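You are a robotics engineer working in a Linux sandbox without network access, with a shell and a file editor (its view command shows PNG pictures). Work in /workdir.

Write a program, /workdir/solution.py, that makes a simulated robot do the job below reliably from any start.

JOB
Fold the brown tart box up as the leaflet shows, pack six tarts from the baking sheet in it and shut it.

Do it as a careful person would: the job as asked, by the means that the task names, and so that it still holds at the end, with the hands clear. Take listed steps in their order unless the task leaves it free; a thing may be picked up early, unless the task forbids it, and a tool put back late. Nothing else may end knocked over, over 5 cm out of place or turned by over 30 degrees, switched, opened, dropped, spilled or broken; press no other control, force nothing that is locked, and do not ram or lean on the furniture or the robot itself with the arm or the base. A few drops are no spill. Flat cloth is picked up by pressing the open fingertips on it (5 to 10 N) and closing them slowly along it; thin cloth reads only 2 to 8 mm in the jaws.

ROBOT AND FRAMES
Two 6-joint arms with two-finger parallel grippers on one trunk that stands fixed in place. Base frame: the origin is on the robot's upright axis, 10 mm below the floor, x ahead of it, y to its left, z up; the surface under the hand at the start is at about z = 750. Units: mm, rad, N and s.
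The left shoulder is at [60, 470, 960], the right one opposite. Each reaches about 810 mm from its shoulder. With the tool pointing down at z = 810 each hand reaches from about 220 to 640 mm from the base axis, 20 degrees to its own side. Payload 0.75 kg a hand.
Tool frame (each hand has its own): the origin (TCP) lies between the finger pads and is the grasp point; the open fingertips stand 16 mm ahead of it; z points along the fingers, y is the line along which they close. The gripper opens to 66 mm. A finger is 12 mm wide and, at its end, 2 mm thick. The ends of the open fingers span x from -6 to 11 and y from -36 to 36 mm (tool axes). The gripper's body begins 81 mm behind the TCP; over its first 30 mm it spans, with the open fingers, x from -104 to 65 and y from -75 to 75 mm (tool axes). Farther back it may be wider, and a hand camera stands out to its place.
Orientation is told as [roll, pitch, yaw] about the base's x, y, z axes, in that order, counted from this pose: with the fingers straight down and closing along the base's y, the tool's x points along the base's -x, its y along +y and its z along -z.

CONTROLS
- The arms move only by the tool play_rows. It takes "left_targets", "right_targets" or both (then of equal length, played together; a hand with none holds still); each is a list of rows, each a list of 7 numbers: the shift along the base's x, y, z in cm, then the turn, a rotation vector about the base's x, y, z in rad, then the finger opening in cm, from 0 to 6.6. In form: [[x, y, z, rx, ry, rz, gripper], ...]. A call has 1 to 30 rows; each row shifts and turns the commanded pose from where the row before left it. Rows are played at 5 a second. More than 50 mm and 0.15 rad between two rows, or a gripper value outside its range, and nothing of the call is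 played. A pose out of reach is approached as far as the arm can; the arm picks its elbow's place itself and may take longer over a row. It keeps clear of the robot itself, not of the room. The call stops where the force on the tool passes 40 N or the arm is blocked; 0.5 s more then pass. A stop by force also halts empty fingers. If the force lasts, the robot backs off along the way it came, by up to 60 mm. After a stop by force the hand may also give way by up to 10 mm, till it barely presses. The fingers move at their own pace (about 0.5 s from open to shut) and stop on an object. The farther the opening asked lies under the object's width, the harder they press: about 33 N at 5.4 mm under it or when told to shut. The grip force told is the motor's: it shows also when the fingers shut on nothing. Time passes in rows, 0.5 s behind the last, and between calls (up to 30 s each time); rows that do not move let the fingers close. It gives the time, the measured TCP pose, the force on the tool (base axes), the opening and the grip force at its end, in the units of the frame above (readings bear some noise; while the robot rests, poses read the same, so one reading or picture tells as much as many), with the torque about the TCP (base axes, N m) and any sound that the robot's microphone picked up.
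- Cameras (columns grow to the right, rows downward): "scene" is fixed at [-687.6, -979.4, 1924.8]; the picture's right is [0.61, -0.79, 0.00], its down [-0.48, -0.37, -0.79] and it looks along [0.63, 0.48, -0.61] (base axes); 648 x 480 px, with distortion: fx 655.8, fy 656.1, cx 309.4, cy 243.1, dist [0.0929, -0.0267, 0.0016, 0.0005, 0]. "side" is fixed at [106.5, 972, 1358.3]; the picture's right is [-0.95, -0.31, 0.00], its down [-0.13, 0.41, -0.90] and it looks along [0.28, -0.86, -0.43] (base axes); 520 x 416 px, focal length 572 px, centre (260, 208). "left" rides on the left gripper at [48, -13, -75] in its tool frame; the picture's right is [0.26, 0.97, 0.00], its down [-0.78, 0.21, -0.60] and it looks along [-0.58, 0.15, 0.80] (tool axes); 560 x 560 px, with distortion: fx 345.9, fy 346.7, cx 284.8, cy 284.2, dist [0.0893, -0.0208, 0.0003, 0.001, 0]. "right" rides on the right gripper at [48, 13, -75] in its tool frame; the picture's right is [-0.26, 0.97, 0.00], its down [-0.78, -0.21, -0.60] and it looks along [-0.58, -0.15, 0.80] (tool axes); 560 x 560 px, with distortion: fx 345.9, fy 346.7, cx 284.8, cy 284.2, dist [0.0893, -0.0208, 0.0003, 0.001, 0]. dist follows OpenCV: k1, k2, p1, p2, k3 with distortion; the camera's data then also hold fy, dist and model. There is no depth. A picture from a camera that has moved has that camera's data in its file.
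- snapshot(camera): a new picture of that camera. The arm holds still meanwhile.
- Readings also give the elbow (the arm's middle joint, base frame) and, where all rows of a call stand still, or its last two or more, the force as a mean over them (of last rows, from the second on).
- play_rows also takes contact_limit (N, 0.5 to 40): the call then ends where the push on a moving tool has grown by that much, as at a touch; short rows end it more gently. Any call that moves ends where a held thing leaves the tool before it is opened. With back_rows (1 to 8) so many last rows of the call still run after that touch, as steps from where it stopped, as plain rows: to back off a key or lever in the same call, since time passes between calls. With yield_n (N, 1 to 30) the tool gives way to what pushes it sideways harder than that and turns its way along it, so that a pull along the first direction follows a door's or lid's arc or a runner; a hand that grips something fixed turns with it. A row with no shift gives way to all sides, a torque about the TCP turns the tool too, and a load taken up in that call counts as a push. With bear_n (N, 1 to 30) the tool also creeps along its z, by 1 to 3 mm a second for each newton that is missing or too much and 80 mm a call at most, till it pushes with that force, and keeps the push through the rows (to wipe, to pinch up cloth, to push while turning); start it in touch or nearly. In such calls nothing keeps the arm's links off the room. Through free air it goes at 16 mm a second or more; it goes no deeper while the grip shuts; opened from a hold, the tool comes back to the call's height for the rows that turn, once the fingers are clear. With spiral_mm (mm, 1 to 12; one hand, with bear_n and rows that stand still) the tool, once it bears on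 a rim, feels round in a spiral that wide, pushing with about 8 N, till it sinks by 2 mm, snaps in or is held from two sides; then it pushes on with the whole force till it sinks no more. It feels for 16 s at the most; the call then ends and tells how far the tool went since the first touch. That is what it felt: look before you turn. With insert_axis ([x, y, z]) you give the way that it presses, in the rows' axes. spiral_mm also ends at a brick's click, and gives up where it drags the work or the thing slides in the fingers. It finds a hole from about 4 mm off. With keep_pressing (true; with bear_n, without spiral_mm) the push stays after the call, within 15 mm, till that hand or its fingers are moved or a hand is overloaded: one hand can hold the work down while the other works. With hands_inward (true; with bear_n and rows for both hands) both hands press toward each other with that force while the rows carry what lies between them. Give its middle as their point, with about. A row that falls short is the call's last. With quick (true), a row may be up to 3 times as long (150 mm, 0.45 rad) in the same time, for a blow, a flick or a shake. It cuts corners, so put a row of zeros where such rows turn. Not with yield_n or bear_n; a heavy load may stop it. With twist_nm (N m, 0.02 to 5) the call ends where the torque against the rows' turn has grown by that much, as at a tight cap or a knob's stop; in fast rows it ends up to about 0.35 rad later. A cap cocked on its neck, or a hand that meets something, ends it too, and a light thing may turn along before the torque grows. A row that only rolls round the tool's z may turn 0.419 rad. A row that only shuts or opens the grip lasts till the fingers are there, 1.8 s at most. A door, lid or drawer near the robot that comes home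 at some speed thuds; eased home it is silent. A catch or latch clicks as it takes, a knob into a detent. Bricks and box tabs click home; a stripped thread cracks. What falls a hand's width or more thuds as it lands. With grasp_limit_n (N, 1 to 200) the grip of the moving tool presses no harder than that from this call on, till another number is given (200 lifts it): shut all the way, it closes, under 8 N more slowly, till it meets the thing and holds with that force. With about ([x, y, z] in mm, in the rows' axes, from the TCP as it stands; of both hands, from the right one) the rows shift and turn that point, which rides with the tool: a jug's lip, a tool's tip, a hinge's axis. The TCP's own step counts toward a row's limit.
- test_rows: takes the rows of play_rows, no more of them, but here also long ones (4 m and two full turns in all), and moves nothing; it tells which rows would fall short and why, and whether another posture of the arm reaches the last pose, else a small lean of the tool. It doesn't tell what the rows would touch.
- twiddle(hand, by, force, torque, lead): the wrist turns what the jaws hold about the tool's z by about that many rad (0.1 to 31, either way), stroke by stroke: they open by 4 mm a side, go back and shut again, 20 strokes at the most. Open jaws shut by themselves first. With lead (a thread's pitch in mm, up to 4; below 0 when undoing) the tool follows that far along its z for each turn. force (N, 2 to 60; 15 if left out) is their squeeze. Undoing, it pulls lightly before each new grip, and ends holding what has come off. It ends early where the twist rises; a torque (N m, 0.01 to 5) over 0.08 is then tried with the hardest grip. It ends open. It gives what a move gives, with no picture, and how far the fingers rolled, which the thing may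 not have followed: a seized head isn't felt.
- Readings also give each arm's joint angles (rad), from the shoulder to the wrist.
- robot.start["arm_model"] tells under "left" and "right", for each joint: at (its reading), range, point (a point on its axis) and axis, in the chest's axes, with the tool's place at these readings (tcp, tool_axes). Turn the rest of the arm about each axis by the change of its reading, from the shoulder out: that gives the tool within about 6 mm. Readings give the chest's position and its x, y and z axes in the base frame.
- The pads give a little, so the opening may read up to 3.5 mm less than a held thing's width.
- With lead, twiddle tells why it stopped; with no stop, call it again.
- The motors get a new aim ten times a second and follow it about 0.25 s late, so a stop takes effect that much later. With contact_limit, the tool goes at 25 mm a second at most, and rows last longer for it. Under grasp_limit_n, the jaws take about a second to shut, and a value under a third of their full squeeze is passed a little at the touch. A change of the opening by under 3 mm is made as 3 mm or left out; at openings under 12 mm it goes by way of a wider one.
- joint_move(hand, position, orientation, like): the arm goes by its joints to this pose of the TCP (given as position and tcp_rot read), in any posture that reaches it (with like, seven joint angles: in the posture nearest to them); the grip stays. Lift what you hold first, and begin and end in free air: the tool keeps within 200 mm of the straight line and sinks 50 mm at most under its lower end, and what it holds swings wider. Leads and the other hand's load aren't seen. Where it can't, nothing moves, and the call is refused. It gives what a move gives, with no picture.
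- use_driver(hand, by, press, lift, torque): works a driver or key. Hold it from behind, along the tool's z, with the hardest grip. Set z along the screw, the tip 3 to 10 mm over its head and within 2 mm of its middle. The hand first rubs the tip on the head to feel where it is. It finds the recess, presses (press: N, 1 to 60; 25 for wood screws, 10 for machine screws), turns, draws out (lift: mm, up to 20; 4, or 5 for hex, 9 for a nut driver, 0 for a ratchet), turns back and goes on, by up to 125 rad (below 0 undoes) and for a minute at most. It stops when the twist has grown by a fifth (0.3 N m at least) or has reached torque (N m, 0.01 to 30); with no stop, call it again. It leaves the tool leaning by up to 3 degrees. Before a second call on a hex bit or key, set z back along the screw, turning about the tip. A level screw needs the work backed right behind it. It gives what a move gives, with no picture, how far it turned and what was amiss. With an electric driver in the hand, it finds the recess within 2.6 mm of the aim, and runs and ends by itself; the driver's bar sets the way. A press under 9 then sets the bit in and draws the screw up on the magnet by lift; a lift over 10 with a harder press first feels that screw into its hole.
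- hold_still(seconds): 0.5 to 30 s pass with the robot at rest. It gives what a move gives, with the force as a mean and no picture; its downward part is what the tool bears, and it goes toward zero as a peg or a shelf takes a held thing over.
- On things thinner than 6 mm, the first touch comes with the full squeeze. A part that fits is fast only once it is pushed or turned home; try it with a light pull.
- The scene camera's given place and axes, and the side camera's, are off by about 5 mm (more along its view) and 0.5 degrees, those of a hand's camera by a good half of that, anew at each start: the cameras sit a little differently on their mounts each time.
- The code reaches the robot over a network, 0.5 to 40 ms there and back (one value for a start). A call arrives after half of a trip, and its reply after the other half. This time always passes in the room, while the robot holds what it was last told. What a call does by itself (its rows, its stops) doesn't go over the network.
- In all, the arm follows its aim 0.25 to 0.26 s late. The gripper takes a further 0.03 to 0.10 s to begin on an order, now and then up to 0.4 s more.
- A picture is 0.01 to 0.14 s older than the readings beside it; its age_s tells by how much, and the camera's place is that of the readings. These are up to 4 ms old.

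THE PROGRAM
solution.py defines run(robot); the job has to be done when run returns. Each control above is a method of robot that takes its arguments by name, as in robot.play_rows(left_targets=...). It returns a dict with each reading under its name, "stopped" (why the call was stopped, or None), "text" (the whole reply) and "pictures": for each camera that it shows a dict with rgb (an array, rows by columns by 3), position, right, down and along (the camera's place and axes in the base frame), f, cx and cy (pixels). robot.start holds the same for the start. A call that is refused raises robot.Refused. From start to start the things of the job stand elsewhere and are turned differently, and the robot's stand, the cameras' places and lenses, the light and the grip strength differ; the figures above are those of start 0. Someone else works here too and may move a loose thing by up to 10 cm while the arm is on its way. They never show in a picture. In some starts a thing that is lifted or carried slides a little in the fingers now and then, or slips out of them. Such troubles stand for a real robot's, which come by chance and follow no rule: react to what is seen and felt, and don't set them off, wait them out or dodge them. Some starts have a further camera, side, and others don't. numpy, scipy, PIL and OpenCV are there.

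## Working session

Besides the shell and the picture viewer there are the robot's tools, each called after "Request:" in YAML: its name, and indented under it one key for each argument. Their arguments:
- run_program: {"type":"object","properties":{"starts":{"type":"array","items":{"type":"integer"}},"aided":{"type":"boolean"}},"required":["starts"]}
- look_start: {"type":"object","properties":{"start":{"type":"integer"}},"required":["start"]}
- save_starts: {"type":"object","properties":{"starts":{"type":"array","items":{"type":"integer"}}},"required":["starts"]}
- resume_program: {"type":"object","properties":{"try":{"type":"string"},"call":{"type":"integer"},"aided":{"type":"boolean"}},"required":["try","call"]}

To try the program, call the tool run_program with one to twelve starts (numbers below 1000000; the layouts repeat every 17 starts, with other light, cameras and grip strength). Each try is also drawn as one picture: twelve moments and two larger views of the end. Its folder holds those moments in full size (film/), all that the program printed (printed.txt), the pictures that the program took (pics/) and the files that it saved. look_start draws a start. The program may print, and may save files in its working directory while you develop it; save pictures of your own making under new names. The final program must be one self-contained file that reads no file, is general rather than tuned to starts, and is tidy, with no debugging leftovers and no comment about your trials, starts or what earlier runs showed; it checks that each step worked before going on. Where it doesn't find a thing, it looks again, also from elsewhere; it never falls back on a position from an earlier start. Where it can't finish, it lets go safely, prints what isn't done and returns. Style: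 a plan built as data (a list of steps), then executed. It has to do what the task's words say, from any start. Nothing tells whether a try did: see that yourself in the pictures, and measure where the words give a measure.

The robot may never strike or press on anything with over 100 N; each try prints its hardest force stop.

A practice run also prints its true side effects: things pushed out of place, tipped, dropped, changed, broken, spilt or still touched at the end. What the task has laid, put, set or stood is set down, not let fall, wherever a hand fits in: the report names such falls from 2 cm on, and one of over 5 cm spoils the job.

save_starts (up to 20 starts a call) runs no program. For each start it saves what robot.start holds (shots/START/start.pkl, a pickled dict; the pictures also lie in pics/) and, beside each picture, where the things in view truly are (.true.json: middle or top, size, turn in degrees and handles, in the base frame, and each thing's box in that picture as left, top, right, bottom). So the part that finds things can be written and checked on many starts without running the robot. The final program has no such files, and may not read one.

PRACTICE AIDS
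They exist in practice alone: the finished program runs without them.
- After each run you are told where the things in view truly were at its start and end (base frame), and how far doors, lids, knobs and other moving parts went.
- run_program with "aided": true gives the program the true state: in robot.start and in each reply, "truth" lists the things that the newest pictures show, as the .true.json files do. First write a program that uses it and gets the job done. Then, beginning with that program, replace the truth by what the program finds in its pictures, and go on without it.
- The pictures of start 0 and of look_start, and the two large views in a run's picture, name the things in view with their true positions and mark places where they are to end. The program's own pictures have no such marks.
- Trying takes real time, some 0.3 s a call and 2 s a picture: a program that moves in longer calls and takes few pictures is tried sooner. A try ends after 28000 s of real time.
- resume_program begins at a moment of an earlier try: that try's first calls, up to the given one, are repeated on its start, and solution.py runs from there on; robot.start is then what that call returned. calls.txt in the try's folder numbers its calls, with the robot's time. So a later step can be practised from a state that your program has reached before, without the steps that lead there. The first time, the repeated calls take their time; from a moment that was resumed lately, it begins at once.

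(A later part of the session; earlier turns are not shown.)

View /tmp/m.jpg

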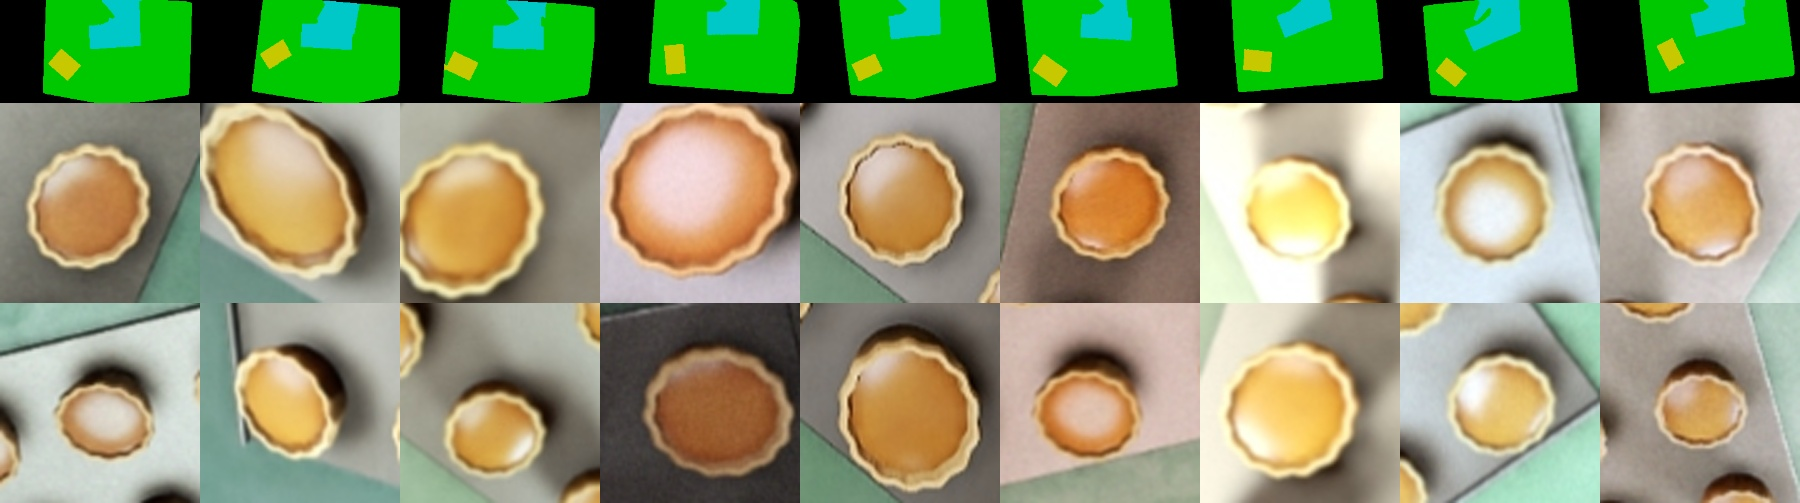

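```bash
cd /workdir; ls; ls src dev; wc -l src/*; cat dev/mk.sh dev/last.sh; cat src/a_arm.py
```

```text
dev
lst.py
pics
runs
shots
solution.py
src
start0
dev:
S.py
V.npy
ba.py
cal.py
cam.py
dry.py
e1.py
e10.py
e11.py
e12.py
e13.py
e14.py
e2.py
e3.py
e4.py
e5.py
e6.py
e7.py
e8.py
e9.py
fit0.py
fits12.pkl
fits13.pkl
fits5.pkl
fits7.pkl
half.json
hinges.py
kfit.py
kfit2.py
kin.py
last.sh
lib.py
lib0.py
lib1.py
lib2.py
lp.py
mk.sh
mk2.sh
mkcal.py
mont.py
mosaic.npy
mosaic.py
p_arm.py
p_box.py
p_dev.py
p_fold.py
plot.py
r1.py
sfit.py
sfit2.py
t1.py
t2.py
t3.py
top.py
x1.py
x10.py
x11.py
x12.py
x13.py
x14.py
x15.py
x16.py
x17.py
x18.py
x2.py
x3.py
x4.py
x5.py
x6.py
x7.py
x8.py
x9.py
y1.py
y1t.py
y2.py

src:
a_arm.py
b_box.py
c_see.py
d_room.py
e_bench.py
z_dev.py
  289 src/a_arm.py
  109 src/b_box.py
  238 src/c_see.py
   68 src/d_room.py
  138 src/e_bench.py
   30 src/z_dev.py
  872 total
cd /workdir; cat src/[a-z]_*.py $(for f in "$@"; do echo dev/$f; done) > solution.py
cd /workdir; date +%H:%M; n=${1:-$(ls runs | tail -1 | cut -c1-3)}; for d in runs/${n}*; do echo "== ${d#runs/}"; cat $d/dbg.txt | tr -s ' ' | sed 's/\.0,/,/g; s/\.0\]/]/g; s/\. / /g; s/\.\]/]/g; s/\[ /[/g'; done
import copy
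import itertools
import re
from dataclasses import dataclass, field, replace

import cv2
import numpy as np
from scipy.optimize import least_squares
from scipy.spatial.distance import cdist
from scipy.spatial.transform import Rotation

X, Y, Z = np.eye(3)
DOWN = np.diag([-1.0, 1.0, -1.0])
HANDS = ("left", "right")


class Failed(Exception):
    """A step could not be done."""


class Stopped(Exception):
    """The robot ended a move early."""


class Unreachable(Exception):
    """No posture of the arm gives the pose."""


def vec(*values):
    return np.array(values, float)


def cos(degrees):
    return np.cos(np.radians(degrees))


def sin(degrees):
    return np.sin(np.radians(degrees))


def heading(degrees):
    return vec(cos(degrees), sin(degrees), 0)


def spin(rotation_vector):
    return cv2.Rodrigues(np.asarray(rotation_vector, float))[0]


def turn(axis, degrees):
    return spin(np.radians(degrees) * axis)


def rotation_vector(matrix):
    return Rotation.from_matrix(matrix).as_rotvec()


def unit(vectors):
    return vectors / np.linalg.norm(vectors, axis=-1, keepdims=True)


def camera_axes(picture):
    return Rotation.from_matrix(np.c_[picture["right"], picture["down"], picture["along"]]).as_matrix()


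def tool(yaw, tilt=0.0, toward=0.0):
    """Tool axes: the hand camera looks toward `yaw`; the fingers lean by `tilt` to point toward `toward`."""
    return turn(heading(toward - 90), tilt) @ turn(Z, yaw) @ DOWN


@dataclass
class Pose:
    """The point between the fingertips, the tool axes, the opening, and a force to bear with at `lever` along y."""
    p: np.ndarray
    R: np.ndarray
    gap: float
    force: np.ndarray = field(default_factory=lambda: np.zeros(3))
    lever: float = 0.0

    def up(self, height, **changes):
        return replace(self, p=self.p + height * Z, force=np.zeros(3), **changes)


# ---------------------------------------------------------------- the arms

UPPER_ARM, FOREARM, WRIST_TO_TCP, TCP_TO_TIPS = vec(59.55, 0, 300), 300.0, 199.8, 16.0
JOINT_RANGE = np.array([[-3.05, 3.05], [-1.81, 1.22], [0.04, 3.1], [-3.05, 3.05], [-1.83, 2.19], [-3.05, 3.05]])
JOINT_STIFFNESS = vec(65, 330, 300, 15, 55, 15)
JOINT_FRICTION = vec(3.5, 12, 7, 15, 6, 15) / 1000
USUAL_POSTURE = vec(0, 0, 1, 0, 1, 0)
ROBOT_FRONT, ROBOT_DECK = 174.0, 850.0


class Arm:
    """Kinematics of one arm, with its calibration and a model of its sag and friction."""

    def __init__(self, name):
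        self.name = name
        self.side = 1.0 if name == "right" else -1.0
        self.shoulder = vec(60, -470 * self.side, 960)
        self.errors = np.zeros(15)
        self.offsets, self.shift = self.errors[:6], self.errors[6:9]
        self.direction, self.travel = np.zeros(6), np.zeros(6)
        self.lag = np.c_[np.zeros(6), vec(0, 0.003, 0.002, 0.04, 0.02, 0), -JOINT_FRICTION, np.zeros(6)]
        spreads = ((0, 0), (0.002, 0.001), (0.004, 0.002), (0.03, 0.01), (0.02, 0.005), (0, 0))
        self.lag_covariance = np.array([np.diag([0.006, sag, 0.004, load]) ** 2 for sag, load in spreads])

    def links(self, q):
        """Points on the six joint axes, the axes, the TCP and the tool axes."""
        waist = spin(self.side * q[0] * Z)
        upper = waist @ spin(q[1] * Y)
        fore = upper @ spin(q[2] * Y)
        rolled = fore @ spin(self.side * q[3] * Z)
        R = rolled @ spin(q[4] * Y) @ spin(self.side * q[5] * Z)
        elbow = self.shoulder + upper @ UPPER_ARM
        wrist = elbow + FOREARM * fore[:, 2]
        points = np.array([self.shoulder, self.shoulder, elbow, wrist, wrist, wrist])
        axes = np.array([self.side * Z, waist[:, 1], waist[:, 1], self.side * fore[:, 2], rolled[:, 1],
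                         self.side * R[:, 2]])
        return points, axes, wrist + WRIST_TO_TCP * R[:, 2], R

    def joints(self, tcp, R, near):
        wrist = tcp - WRIST_TO_TCP * R[:, 2] - self.shoulder
        upper, crank = np.linalg.norm(UPPER_ARM), np.arctan2(UPPER_ARM[0], UPPER_ARM[2])
        cosine = (wrist @ wrist - upper ** 2 - FOREARM ** 2) / (2 * upper * FOREARM)
        if abs(cosine) > 1:
            raise Unreachable
        bend, waist = np.arccos(cosine), np.arctan2(wrist[1], wrist[0])
        shoulder = (np.arctan2(np.hypot(wrist[0], wrist[1]), wrist[2]) - crank
                    - np.arctan2(FOREARM * np.sin(bend), upper + FOREARM * cosine))
        M = (spin(waist * Z) @ spin((shoulder + bend + crank) * Y)).T @ R
        options = []
        for flip in (1, -1):
            q = vec(self.side * waist, shoulder, bend + crank,
                    self.side * np.arctan2(flip * M[1, 2], flip * M[0, 2]), flip * np.arccos(np.clip(M[2, 2], -1, 1)),
                    self.side * np.arctan2(flip * M[2, 1], -flip * M[2, 0]))
            if (q > JOINT_RANGE[:, 0]).all() and (q < JOINT_RANGE[:, 1]).all():
                options.append(q)
        if not options:
            raise Unreachable
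        return min(options, key=lambda q: np.abs(q - near) @ [1, 1, 1, 2, 1, 1])

    def solve(self, pose, near):
        """The joint readings at which the fingertips truly stand at the pose."""
        return self.joints(pose.p - TCP_TO_TIPS * pose.R[:, 2] - self.shift, pose.R, near) - self.offsets

    def ease(self, q):
        """Roughly how many mm the hand may still move before it is out of reach or the wrist has to flip."""
        q = q + self.offsets
        stretch = np.linalg.norm(self.links(q)[0][3] - self.shoulder)
        return min(2 * (598 - stretch), stretch - 215, 200 * (abs(q[4]) - 0.2),
                   200 * (q - JOINT_RANGE[:, 0]).min() - 10, 200 * (JOINT_RANGE[:, 1] - q).min() - 10)

    def tips(self, q=None):
        _, _, tcp, R = self.links((self.q if q is None else q) + self.offsets)
        return Pose(tcp + self.shift + TCP_TO_TIPS * R[:, 2], R, self.gap)

    def camera(self, q, errors=None):
        """The hand camera's true place and axes, given the errors of the joints, the shoulder and the mount."""
        errors = self.errors if errors is None else errors
        _, _, tcp, R = self.links(q + errors[:6])
        return tcp + errors[6:9] + R @ (self.mount[0] + errors[9:12]), R @ spin(errors[12:]) @ self.mount[1]

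    def find_mount(self, picture):
        _, _, tcp, R = self.links(self.q)
        self.mount = (picture["position"] - tcp) @ R, R.T @ camera_axes(picture)

    def read(self, reply):
        q = np.array(reply[self.name + "_joint angles"])[[0, 1, 3, 4, 5, 6]]
        points, axes, tcp, _ = self.links(q)
        jacobian = np.cross(axes, tcp - points)[:3].T
        finer = np.linalg.lstsq(jacobian, reply[self.name + "_position"] - tcp, rcond=0.05)[0]
        self.q = q + np.r_[np.clip(finer, -0.001, 0.001), 0, 0, 0]
        self.gap = reply[self.name + "_finger_gap"]
        self.grip = reply[self.name + "_gripper_force"]
        self.force = np.array(reply[self.name + "_ft_force"])

    def lag_terms(self, q, direction):
        points, axes, _, R = self.links(q)
        shoulder, elbow, wrist = points[1:4]
        centres = np.array([0.3 * shoulder + 0.7 * elbow, 0.65 * elbow + 0.35 * wrist, 0.17 * elbow + 0.83 * wrist,
                            wrist + R @ vec(0, 0, 47), wrist + R @ vec(10, 0, 105)])
        carried = np.triu(np.ones((6, 5)), -1) * vec(0.79, 0.32, 0.41, 0.115, 0.59)
        arms = carried @ centres - carried.sum(1)[:, None] * points
        weight = 9.81e-3 * (arms[:, 0] * axes[:, 1] - arms[:, 1] * axes[:, 0])
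        return np.c_[np.ones(6), weight, direction, direction * (np.abs(weight) - [0, 6, 3, 0, 0, 0])]

    def command(self, q, pose):
        """The TCP pose to ask for, so that the soft joints come to q and bear with the pose's force."""
        step, self.planned = q - self.planned, q
        self.travel = np.where(step * self.direction >= 0, self.travel, 0) + np.abs(step)
        self.direction = np.clip(self.direction + step / 0.002, -1, 1)
        direction = self.direction.copy()
        if pose.force[2] < -3:
            direction[1] = 0.6 + 0.4 * direction[1]
        points, axes, tcp, R = self.links(q)
        torque = np.cross(axes, tcp + R @ vec(0, pose.lever, TCP_TO_TIPS) - points) @ pose.force / 1000
        self.asked = q - (self.lag_terms(q, direction) * self.lag).sum(1) + torque / JOINT_STIFFNESS
        return self.links(self.asked)[2:]

    def learn(self):
        """Refine sag and friction from where a move through free air has come to rest."""
        for j, terms in enumerate(self.lag_terms(self.q, self.direction)):
            miss = self.q[j] - self.asked[j] - self.lag[j] @ terms
            if self.travel[j] > 0.03 and abs(miss) < 0.08:
                spread = self.lag_covariance[j] @ terms
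                gain = spread / (terms @ spread + 0.002 ** 2)
                self.lag[j] += gain * miss
                self.lag_covariance[j] -= np.outer(gain, spread)

    def line(self, start, goal, q, speed):
        """Joint postures and poses, one for each row, along the straight way from start to goal."""
        swing = rotation_vector(goal.R @ start.R.T)
        rows = int(max(np.linalg.norm(goal.p - start.p), 100 * np.linalg.norm(swing), abs(goal.gap - start.gap) / 2,
                       np.linalg.norm(goal.force - start.force)) / speed) + 1
        path = []
        for t in np.arange(1, rows + 1) / rows:
            pose = Pose(start.p + t * (goal.p - start.p), spin(t * swing) @ start.R, start.gap + t * (goal.gap - start.gap),
                        start.force + t * (goal.force - start.force), start.lever + t * (goal.lever - start.lever))
            before, q = q, self.solve(pose, q)
            parts = int(np.abs(q - before).max() / 0.15) + 1
            path += [(before + (q - before) * (k + 1) / parts, pose) for k in range(parts)]
        return path


class Mover:
    """Plays paths on the robot and keeps track of what each arm was last told."""

    def __init__(self, robot):
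        self.robot = robot
        self.arms = {name: Arm(name) for name in HANDS}
        self.take(robot.start)

    def take(self, reply):
        self.reply = reply
        for arm in self.arms.values():
            arm.read(reply)

    def anchor(self, arm):
        """Make the commanded pose a known one, a little above where the hand is in free air."""
        tcp, R = arm.links(arm.q)[2:]
        arm.aim = (tcp + 15 * Z, R)
        self.take(self.robot.joint_move(hand=arm.name, position=arm.aim[0].tolist(),
                                        orientation=Rotation.from_matrix(R @ DOWN).as_euler("xyz").tolist(),
                                        like=np.insert(arm.q, 2, 0).tolist()))
        arm.planned, arm.goal, arm.anchored = arm.q, arm.tips(), True

    def play(self, arm, path, holding=False, **options):
        """Play the path; unless something is being carried, go on where the robot merely misses a thing in the jaws."""
        rows, places = [], []
        for place, (q, pose) in enumerate(path):
            aim = arm.command(q, pose)
            shift, swing = aim[0] - arm.aim[0], rotation_vector(aim[1] @ arm.aim[1].T)
            parts = int(max(np.linalg.norm(shift) / 48, np.linalg.norm(swing) / 0.145)) + 1
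            rows += [np.r_[shift / 10 / parts, swing / parts, np.clip(pose.gap, 0, 66) / 10].tolist()] * parts
            places += [place] * parts
            arm.aim, arm.goal = aim, pose
        for first in range(0, len(rows), 30):
            self.take(self.robot.play_rows(**{arm.name + "_targets": rows[first:first + 30]}, **options))
            reason = self.reply["stopped"] or ("the arm fell short" if "out of reach" in self.reply["text"] else "")
            if reason:
                for each in self.arms.values():
                    each.planned, each.goal, each.anchored, each.direction = each.q, each.tips(), False, np.zeros(6)
                    each.aim = each.command(each.q, each.goal)
                if holding or "left the tool" not in reason:
                    raise Stopped(reason)
                row = re.search(r"in row (\d+)", self.reply["text"])
                done = min(first + (int(row.group(1)) if row else 30), len(rows))
                return self.play(arm, path[min(places[done - 1] + 1, len(path) - 1):], **options)

    def glide(self, arm, *poses, speed=6, **options):
        """Go through the poses in straight lines, by `speed` mm a row."""
        path, start = [(arm.planned, None)], arm.goal
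        for pose in poses:
            path += arm.line(start, pose, path[-1][0], speed)
            start = pose
        self.play(arm, path[1:], **options)

    def swing(self, arm, route, pose):
        """Go through free air along the postures of the route, the last of which gives the pose."""
        postures = route[:1]
        for q in route[1:]:
            way = np.linalg.norm(arm.tips(q).p - arm.tips(postures[-1]).p)
            postures += list(np.linspace(postures[-1], q, int(max(np.abs(q - postures[-1]).max() / 0.13, way / 35)) + 2))[1:]
        postures.insert(-1, 0.3 * postures[-2] + 0.7 * postures[-1])
        self.play(arm, [(q, pose) for q in postures[1:]])
        arm.learn()

    def grip(self, arm, gap, limit=200):
        self.play(arm, [(arm.planned, replace(arm.goal, gap=gap))] * 2, grasp_limit_n=limit)
```

```bash
cd /workdir; cat src/b_box.py src/c_see.py
```

```text
# ---------------------------------------------------------------- the box

CARD = 3.0


@dataclass
class Panel:
    """A face of the flat blank: the face it hangs on, a point of that crease, the way out from it, its outline."""
    parent: str
    crease: tuple
    outward: float
    outline: list

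    @property
    def length(self):
        return max((np.array(self.outline) - self.crease) @ heading(self.outward)[:2])


def mirrored(points):
    return [(-x, y) for x, y in reversed(points)]


def blank():
    """The faces in the box's frame: x toward the far side, y toward the front, origin under the floor's middle."""
    def both(half):
        return half + mirrored(half)

    panels = {
        "floor": Panel("", (0, 0), 0, both([(106.4, -81.6), (106.4, 81.6)])),
        "front wall": Panel("floor", (0, 81.6), 90, both([(108, 81.6), (108, 132.7)])),
        "wall top": Panel("front wall", (0, 132.7), 90, both([(104.2, 132.7), (103.8, 139.4)])),
        "inner wall": Panel("wall top", (0, 139.4), 90, both([(103.8, 139.4), (101.1, 186.8)])),
        "back wall": Panel("floor", (0, -81.6), -90, both([(106.5, -132.6), (106.5, -81.6)])),
        "lid": Panel("back wall", (0, -132.6), -90, both([(102.2, -285.6), (102.2, -132.6)])),
        "flap": Panel("lid", (0, -285.6), -90, both([(85.6, -328), (97.3, -285.6)])),
    }
    for name, sign in (("far", 1), ("near", -1)):
        def place(points):
            return points if sign > 0 else mirrored(points)

        ear = [(109.5, 78.2), (155.6, 78.2), (155.6, 116.5), (145.8, 136.1), (109.5, 136.1)]
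        wing = [(102.2, -278.8), (145, -262), (145, -186), (136, -168.3), (125.2, -152.3), (112.9, -141.4), (102.2, -138.4)]
        side = [(106.4, -78.2), (157.6, -78.2), (157.6, 78.2), (106.4, 78.2)]
        panels[name + " side"] = Panel("floor", (106.4 * sign, 0), 90 - 90 * sign, place(side))
        panels[name + " front ear"] = Panel(name + " side", (106.4 * sign, 78.2), 90, place(ear))
        panels[name + " back ear"] = Panel(name + " side", (106.4 * sign, -78.2), -90,
                                           place([(x, -y) for x, y in reversed(ear)]))
        panels[name + " wing"] = Panel("lid", (102.2 * sign, -224), 90 - 90 * sign, place(wing))
    return panels


PANELS = blank()


@dataclass
class Box:
    """Where the box is, and how far each crease is folded, in degrees."""
    origin: np.ndarray
    yaw: float
    angles: dict = field(default_factory=lambda: dict.fromkeys(PANELS, 0.0))

    def place(self, pose):
        """The pose, given in the box's frame, in the base frame."""
        R = turn(Z, self.yaw)
        return replace(pose, p=self.origin + R @ pose.p, R=R @ pose.R, force=R @ pose.force)

    def local(self, point):
        return (point - self.origin) @ turn(Z, self.yaw)

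    def frames(self):
        """For each face, the rotation and shift that take its flat coordinates to the base frame."""
        frames = {"floor": (turn(Z, self.yaw), self.origin)}
        for name, panel in PANELS.items():
            if panel.parent:
                R, t = frames[panel.parent]
                fold, pivot = turn(heading(panel.outward - 90), self.angles[name]), vec(*panel.crease, CARD / 2)
                frames[name] = (R @ fold, t + R @ (pivot - fold @ pivot))
        return frames

    def hinges(self, frames):
        """A point on each crease, and its axis."""
        hinges = [(frames[panel.parent], panel) for panel in PANELS.values() if panel.parent]
        return (np.array([t + R @ vec(*panel.crease, CARD / 2) for (R, t), panel in hinges]),
                np.array([R @ heading(panel.outward - 90) for (R, _), panel in hinges]))

    def corners(self):
        return {name: t + np.array(PANELS[name].outline) @ R[:, :2].T for name, (R, t) in self.frames().items()}

    def cloud(self):
        """Points spread over the edges and the diagonals of all faces."""
        return np.concatenate([np.linspace(a, b, int(np.linalg.norm(b - a) / 35) + 1, endpoint=False)
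                               for corners in self.corners().values() for a, b in itertools.combinations(corners, 2)]
                              + list(self.corners().values()))

    def card_behind(self, eye, points):
        """How far beyond each point the line of sight first meets card."""
        nearest = np.full(len(points), np.inf)
        for name, (R, t) in self.frames().items():
            start, way = (eye - t) @ R, (points - eye) @ R
            corners = np.array(PANELS[name].outline)
            normals = (np.roll(corners, -1, 0) - corners) @ [[0, -1], [1, 0]]
            for level in (0, CARD):
                share = (level - start[2]) / way[:, 2]
                inside = (normals @ (start[:2] + share[:, None] * way[:, :2]).T
                          <= (normals * corners).sum(1)[:, None]).all(0)
                nearest = np.where(inside & (share > 0), np.minimum(nearest, share), nearest)
        return (nearest - 1) * np.linalg.norm(points - eye, axis=1)


# ---------------------------------------------------------------- seeing

def finger(gap, side, length=72, step=12):
    """Corners of one finger, a wedge, in tool axes from the point between the fingertips."""
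    return np.array([(x * (6 + 0.33 * s), side * (gap / 2 + y), -s) for s in np.arange(0, length + 1, step)
                     for x in (-1, 1) for y in (0.1 * s, 2.5 + 0.38 * s)])


def rim_samples(step=4.0):
    """Points along the faces' outlines: the face's number, the point, the outline's direction there."""
    samples = []
    for number, panel in enumerate(PANELS.values()):
        for a, b in zip(np.array(panel.outline), np.roll(panel.outline, -1, 0)):
            samples += [(number, *(a + unit(b - a) * d), 0, *unit(b - a), 0)
                        for d in np.arange(2.5, np.linalg.norm(b - a) - 2, step)]
    samples = np.array(samples)
    samples[(samples[:, 2] > 186) & (abs(abs(samples[:, 1]) - TAB_MIDDLE) < TAB_WIDTH / 2), 2] += CARD
    return samples[:, 0].astype(int), samples[:, 1:4], samples[:, 4:]


def hangs_on(name, other):
    return name == other or bool(PANELS[name].parent) and hangs_on(PANELS[name].parent, other)


TAB_MIDDLE, TAB_WIDTH = 58.7, 33.5
RIM_FACE, RIM_POINT, RIM_DIRECTION = rim_samples()
CREASES = list(PANELS)[1:]
MOVED_BY = np.array([[hangs_on(name, crease) for crease in CREASES] for name in PANELS])


@dataclass
class Edges:
    """Outline points in view: their face, whether the picture has an edge there, how many pixels out it lies, and
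    how that changes with a shift and a turn of the box and with each crease."""
    face: np.ndarray
    found: np.ndarray
    offset: np.ndarray
    slope: np.ndarray
    trust: np.ndarray

    def weights(self, scale):
        return self.found * self.trust / (1 + (self.offset / scale) ** 2) ** 2

    def agreeing(self, tolerance=1.5):
        return self.found & (np.abs(self.offset) < tolerance)


class View:
    """A picture of a hand camera."""

    def __init__(self, picture, arm):
        self.lens, self.arm = picture, arm
        R = camera_axes(picture) @ arm.mount[1].T
        self.q = arm.joints(picture["position"] - R @ arm.mount[0], R, arm.q)
        self.rgb = cv2.GaussianBlur(np.asarray(picture["rgb"], np.float32), (0, 0), 0.8)
        self.warmth, self.brightness = self.rgb @ np.float32([1, -0.7, -0.3]), self.rgb.mean(2)
        self.hidden = np.zeros(self.warmth.shape, np.float32)
        self.eye, self.axes = arm.mount
        for side in (-1, 1):
            hull = cv2.convexHull(self.project(finger(arm.gap, side) + TCP_TO_TIPS * Z).astype(np.int32))
            cv2.fillConvexPoly(self.hidden, hull, 1)
            cv2.polylines(self.hidden, [hull], True, 1, 40)
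        self.eye, self.axes = arm.camera(self.q)

    def project(self, points):
        seen = (points - self.eye) @ self.axes
        x, y = np.clip(np.moveaxis(seen[..., :2], -1, 0) / np.maximum(seen[..., 2], 1), -3, 3)
        k1, k2, p1, p2, _ = self.lens["dist"]
        r2 = np.minimum(x * x + y * y, 2)
        radial = 1 + k1 * r2 + k2 * r2 ** 2
        return np.stack([self.lens["cx"] + self.lens["f"] * (x * radial + 2 * p1 * x * y + p2 * (r2 + 2 * x * x)),
                         self.lens["cy"] + self.lens["fy"] * (y * radial + p1 * (r2 + 2 * y * y) + 2 * p2 * x * y)], -1)

    def sample(self, points, *images):
        """Whether a grid of points is in view, and what the images hold there."""
        pixels = self.project(points).astype(np.float32)
        hidden, *values = [cv2.remap(image, pixels, None, cv2.INTER_LINEAR, borderValue=1)
                           for image in (self.hidden, *images)]
        share = np.clip((ROBOT_DECK - points[..., 2]) / (self.eye[2] - points[..., 2]), 0, 1)
        past_deck = points[..., 0] + share * np.minimum(self.eye[0] - points[..., 0], 0) > ROBOT_FRONT - 10
        return ((hidden == 0) & past_deck, *values)

    def edges(self, box, reach):
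        """Look for the box's outline up to `reach` pixels from where it should be."""
        frames = box.frames()
        R, t = (np.array(part)[RIM_FACE] for part in zip(*frames.values()))
        points, along = (R @ RIM_POINT[..., None])[..., 0] + t, (R @ RIM_DIRECTION[..., None])[..., 0]
        across = unit(np.cross(along, points - self.eye))
        across *= np.sign((across * np.cross(along, R[:, :, 2])).sum(1))[:, None]
        points += CARD * R[:, :, 2] * ((across * R[:, :, 2]).sum(1) > 0)[:, None]
        behind = np.minimum(*(box.card_behind(self.eye, points + out * across) for out in (2.5, 6)))
        use = (behind > 6) & self.sample(points[None])[0][0]
        use[0] = True
        face, points, across, free = RIM_FACE[use], points[use], across[use], np.isinf(behind[use])
        pixel = 1 / np.maximum(np.linalg.norm(self.project(points + across) - self.project(points), axis=1), 0.1)
        steps = np.arange(-reach - 2, reach + 2.1, 0.5)
        seen, warmth, brightness = self.sample(points[:, None] + (pixel[:, None] * steps)[..., None] * across[:, None],
                                               self.warmth, self.brightness)
        strength = np.where(free[:, None], (warmth[:, :-6] - warmth[:, 6:]) / 10,
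                            np.abs(np.log((brightness[:, 1:-5] + 20) / (brightness[:, 5:-1] + 20))) / 0.06)
        steps, strength = steps[3:-3], strength * (seen[:, :-6] & seen[:, 6:])
        best = (strength * (1 - 0.4 * (steps / reach) ** 2))[:, 1:-1].argmax(1) + 1
        before, peak, after = np.take_along_axis(strength, best[:, None] + [-1, 0, 1], 1).T
        offset = steps[best] + 0.25 * np.clip((after - before) / np.maximum(2 * peak - before - after, 1e-6), -1, 1)
        pivots, hinges = box.hinges(frames)
        folding = np.radians((np.cross(hinges, points[:, None] - pivots) * across[:, None]).sum(2)) * MOVED_BY[face]
        slope = np.c_[across, np.radians(np.cross(points - box.origin, across)), folding] / pixel[:, None]
        return Edges(face, peak >= np.maximum(1, np.maximum(before, after)), offset, slope, np.where(free, 1, 0.4))

    def align(self, box, widest):
        """Move the camera till the box fits the picture."""
        for reach in narrowing(widest):
            edges = self.edges(box, reach)
            step = robust_step([edges], np.arange(6), vec(20, 20, 20, 3, 3, 3), np.zeros(6), reach)
            back = spin(-np.radians(step[3:]))
            self.eye, self.axes = box.origin + back @ (self.eye - box.origin - step[:3]), back @ self.axes
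        return edges


def narrowing(widest):
    return [reach for reach in (40, 30, 20, 12, 7, 4, 3, 3) if reach <= widest]


def robust_step(all_edges, columns, spreads, so_far, reach):
    """The change that lays the outline on the edges found, paying little heed to strays."""
    step = np.zeros(len(columns))
    for scale in np.maximum(reach * vec(2, 1, 0.6, 0.4, 0.3), 1):
        stiffness, pull = np.diag(spreads ** -2.0), -so_far / spreads ** 2
        for edges in all_edges:
            slope = edges.slope[:, columns]
            weighted = slope.T * replace(edges, offset=edges.offset - slope @ step).weights(scale) / scale ** 2
            stiffness, pull = stiffness + weighted @ slope, pull + weighted @ edges.offset
        step = np.linalg.solve(stiffness, pull)
    return step


def fit_box(box, views, spreads, widest):
    """Refine the box's place and its folds; `spreads` tells by how many degrees each crease may be off."""
    columns = [0, 1, 5] + [6 + CREASES.index(name) for name in spreads]
    change, fitted = np.zeros(len(columns)), box
    for reach in narrowing(widest):
        change += robust_step([view.edges(fitted, reach) for view in views], columns,
                              vec(30, 30, 8, *spreads.values()), change, reach)
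        folds = {name: box.angles[name] + by for name, by in zip(spreads, change[3:])}
        fitted = Box(box.origin + vec(*change[:2], 0), box.yaw + change[2], {**box.angles, **folds})
    return fitted


def agreement(box, views, crease=None, tolerance=1.5):
    """How much of the outline, or of the part beyond a crease, the pictures bear out, and how much is in view."""
    good = total = 0
    for view in views:
        edges = view.edges(box, tolerance + 1)
        trust = edges.trust * (MOVED_BY[edges.face, CREASES.index(crease)] if crease else 1)
        good, total = good + trust @ edges.agreeing(tolerance), total + trust.sum()
    return good, total


def merit(box, views, crease=None, tolerance=1.5):
    good, total = agreement(box, views, crease, tolerance)
    return good - 0.4 * total


def table_grid(level, cell):
    x, y = np.meshgrid(np.arange(-100, 950, cell), np.arange(-950, 700, cell), indexing="ij")
    return np.stack([x, y, np.full(x.shape, level)], -1)


def likely_places(box, view, cell=6, count=5):
    """Places of the box, anywhere on the table, at which its shape matches the warm part of the picture."""
    grid = table_grid(box.origin[2], cell)
    seen, warmth = view.sample(grid, cv2.GaussianBlur(view.warmth, (0, 0), 2))
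    seen = seen.astype(np.float32)
    around = cv2.GaussianBlur(warmth * seen, (0, 0), 3) / (cv2.GaussianBlur(seen, (0, 0), 3) + 1e-3)
    contrast, places = np.tanh((warmth - around) / 5) * seen, []
    for yaw in range(-180, 180, 5):
        shape = np.zeros((141, 141), np.float32)
        for corners in replace(box, yaw=yaw).corners().values():
            shadow = view.eye + (corners - view.eye) * ((box.origin[2] - view.eye[2]) / (corners - view.eye)[:, 2:])
            cv2.fillConvexPoly(shape, np.round((shadow - box.origin)[:, 1::-1] / cell + 70).astype(np.int32), 1)
        match = cv2.filter2D(contrast, -1, shape - cv2.GaussianBlur(shape, (0, 0), 3), borderType=cv2.BORDER_CONSTANT)
        places.append((match.max(), Box(grid[np.unravel_index(match.argmax(), match.shape)], yaw, box.angles)))
    peaks = [place for k, place in enumerate(places) if place[0] >= max(places[k - 1][0], places[k - 71][0])]
    return [place for _, place in sorted(peaks, key=lambda place: -place[0])[:count]]


@dataclass
class Sighting:
    """A camera's place and axes in the frame of the flat blank, and the weight of that finding."""
    view: View
    eye: np.ndarray
    axes: np.ndarray
    weight: np.ndarray

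    def misfit(self, errors, origin, yaw):
        eye, axes = self.view.arm.camera(self.view.q, errors)
        R = axes @ self.axes.T
        return self.weight @ np.r_[eye - R @ self.eye - origin, np.degrees(rotation_vector(R @ turn(Z, -yaw)))]


def looseness(slope):
    """The covariance of the box's shift and turn that these outline points leave, if each is a pixel off."""
    return np.linalg.inv(slope[:, :6].T @ slope[:, :6] + 1e-4 * np.eye(6))


def sight_blank(view, box, reach=40):
    """The sighting that the picture gives, or None if the blank's outline does not fit well."""
    view.eye, view.axes = view.arm.camera(view.q)
    edges = view.align(box, reach)
    good = edges.agreeing(1)
    if good.sum() < max(55, 0.55 * len(good)):
        return None
    covariance = looseness(edges.slope[good]) + np.diag([0.5] * 3 + [0.06] * 3) ** 2
    return Sighting(view, box.local(view.eye), turn(Z, -box.yaw) @ view.axes,
                    np.linalg.inv(np.linalg.cholesky(covariance)))


def calibrate(arms, box, sightings):
    """Fit both arms' errors and the blank's place to the sightings; give the blank and each sighting's misfit."""
    spreads = np.r_[np.tile([0.015, 0.01, 0.01, 0.05, 0.03, 0.05] + [3] * 6 + [0.005] * 3, 2), 50, 50, 50, 20]

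    def unpack(scaled):
        values = scaled * spreads
        return dict(zip(HANDS, (values[:15], values[15:30]))), box.origin + values[30:33], box.yaw + values[33]

    def misfits(scaled):
        errors, origin, yaw = unpack(scaled)
        return np.array([each.misfit(errors[each.view.arm.name], origin, yaw) for each in sightings])

    guess = np.r_[np.concatenate([arms[name].errors for name in HANDS]), 0, 0, 0, 0] / spreads
    best = least_squares(lambda scaled: np.r_[misfits(scaled).ravel(), scaled], guess, loss="soft_l1", f_scale=2,
                         ftol=1e-4, max_nfev=40).x
    errors, origin, yaw = unpack(best)
    for name in HANDS:
        arms[name].errors[:] = errors[name]
    return Box(origin, yaw), np.linalg.norm(misfits(best), axis=1)
```

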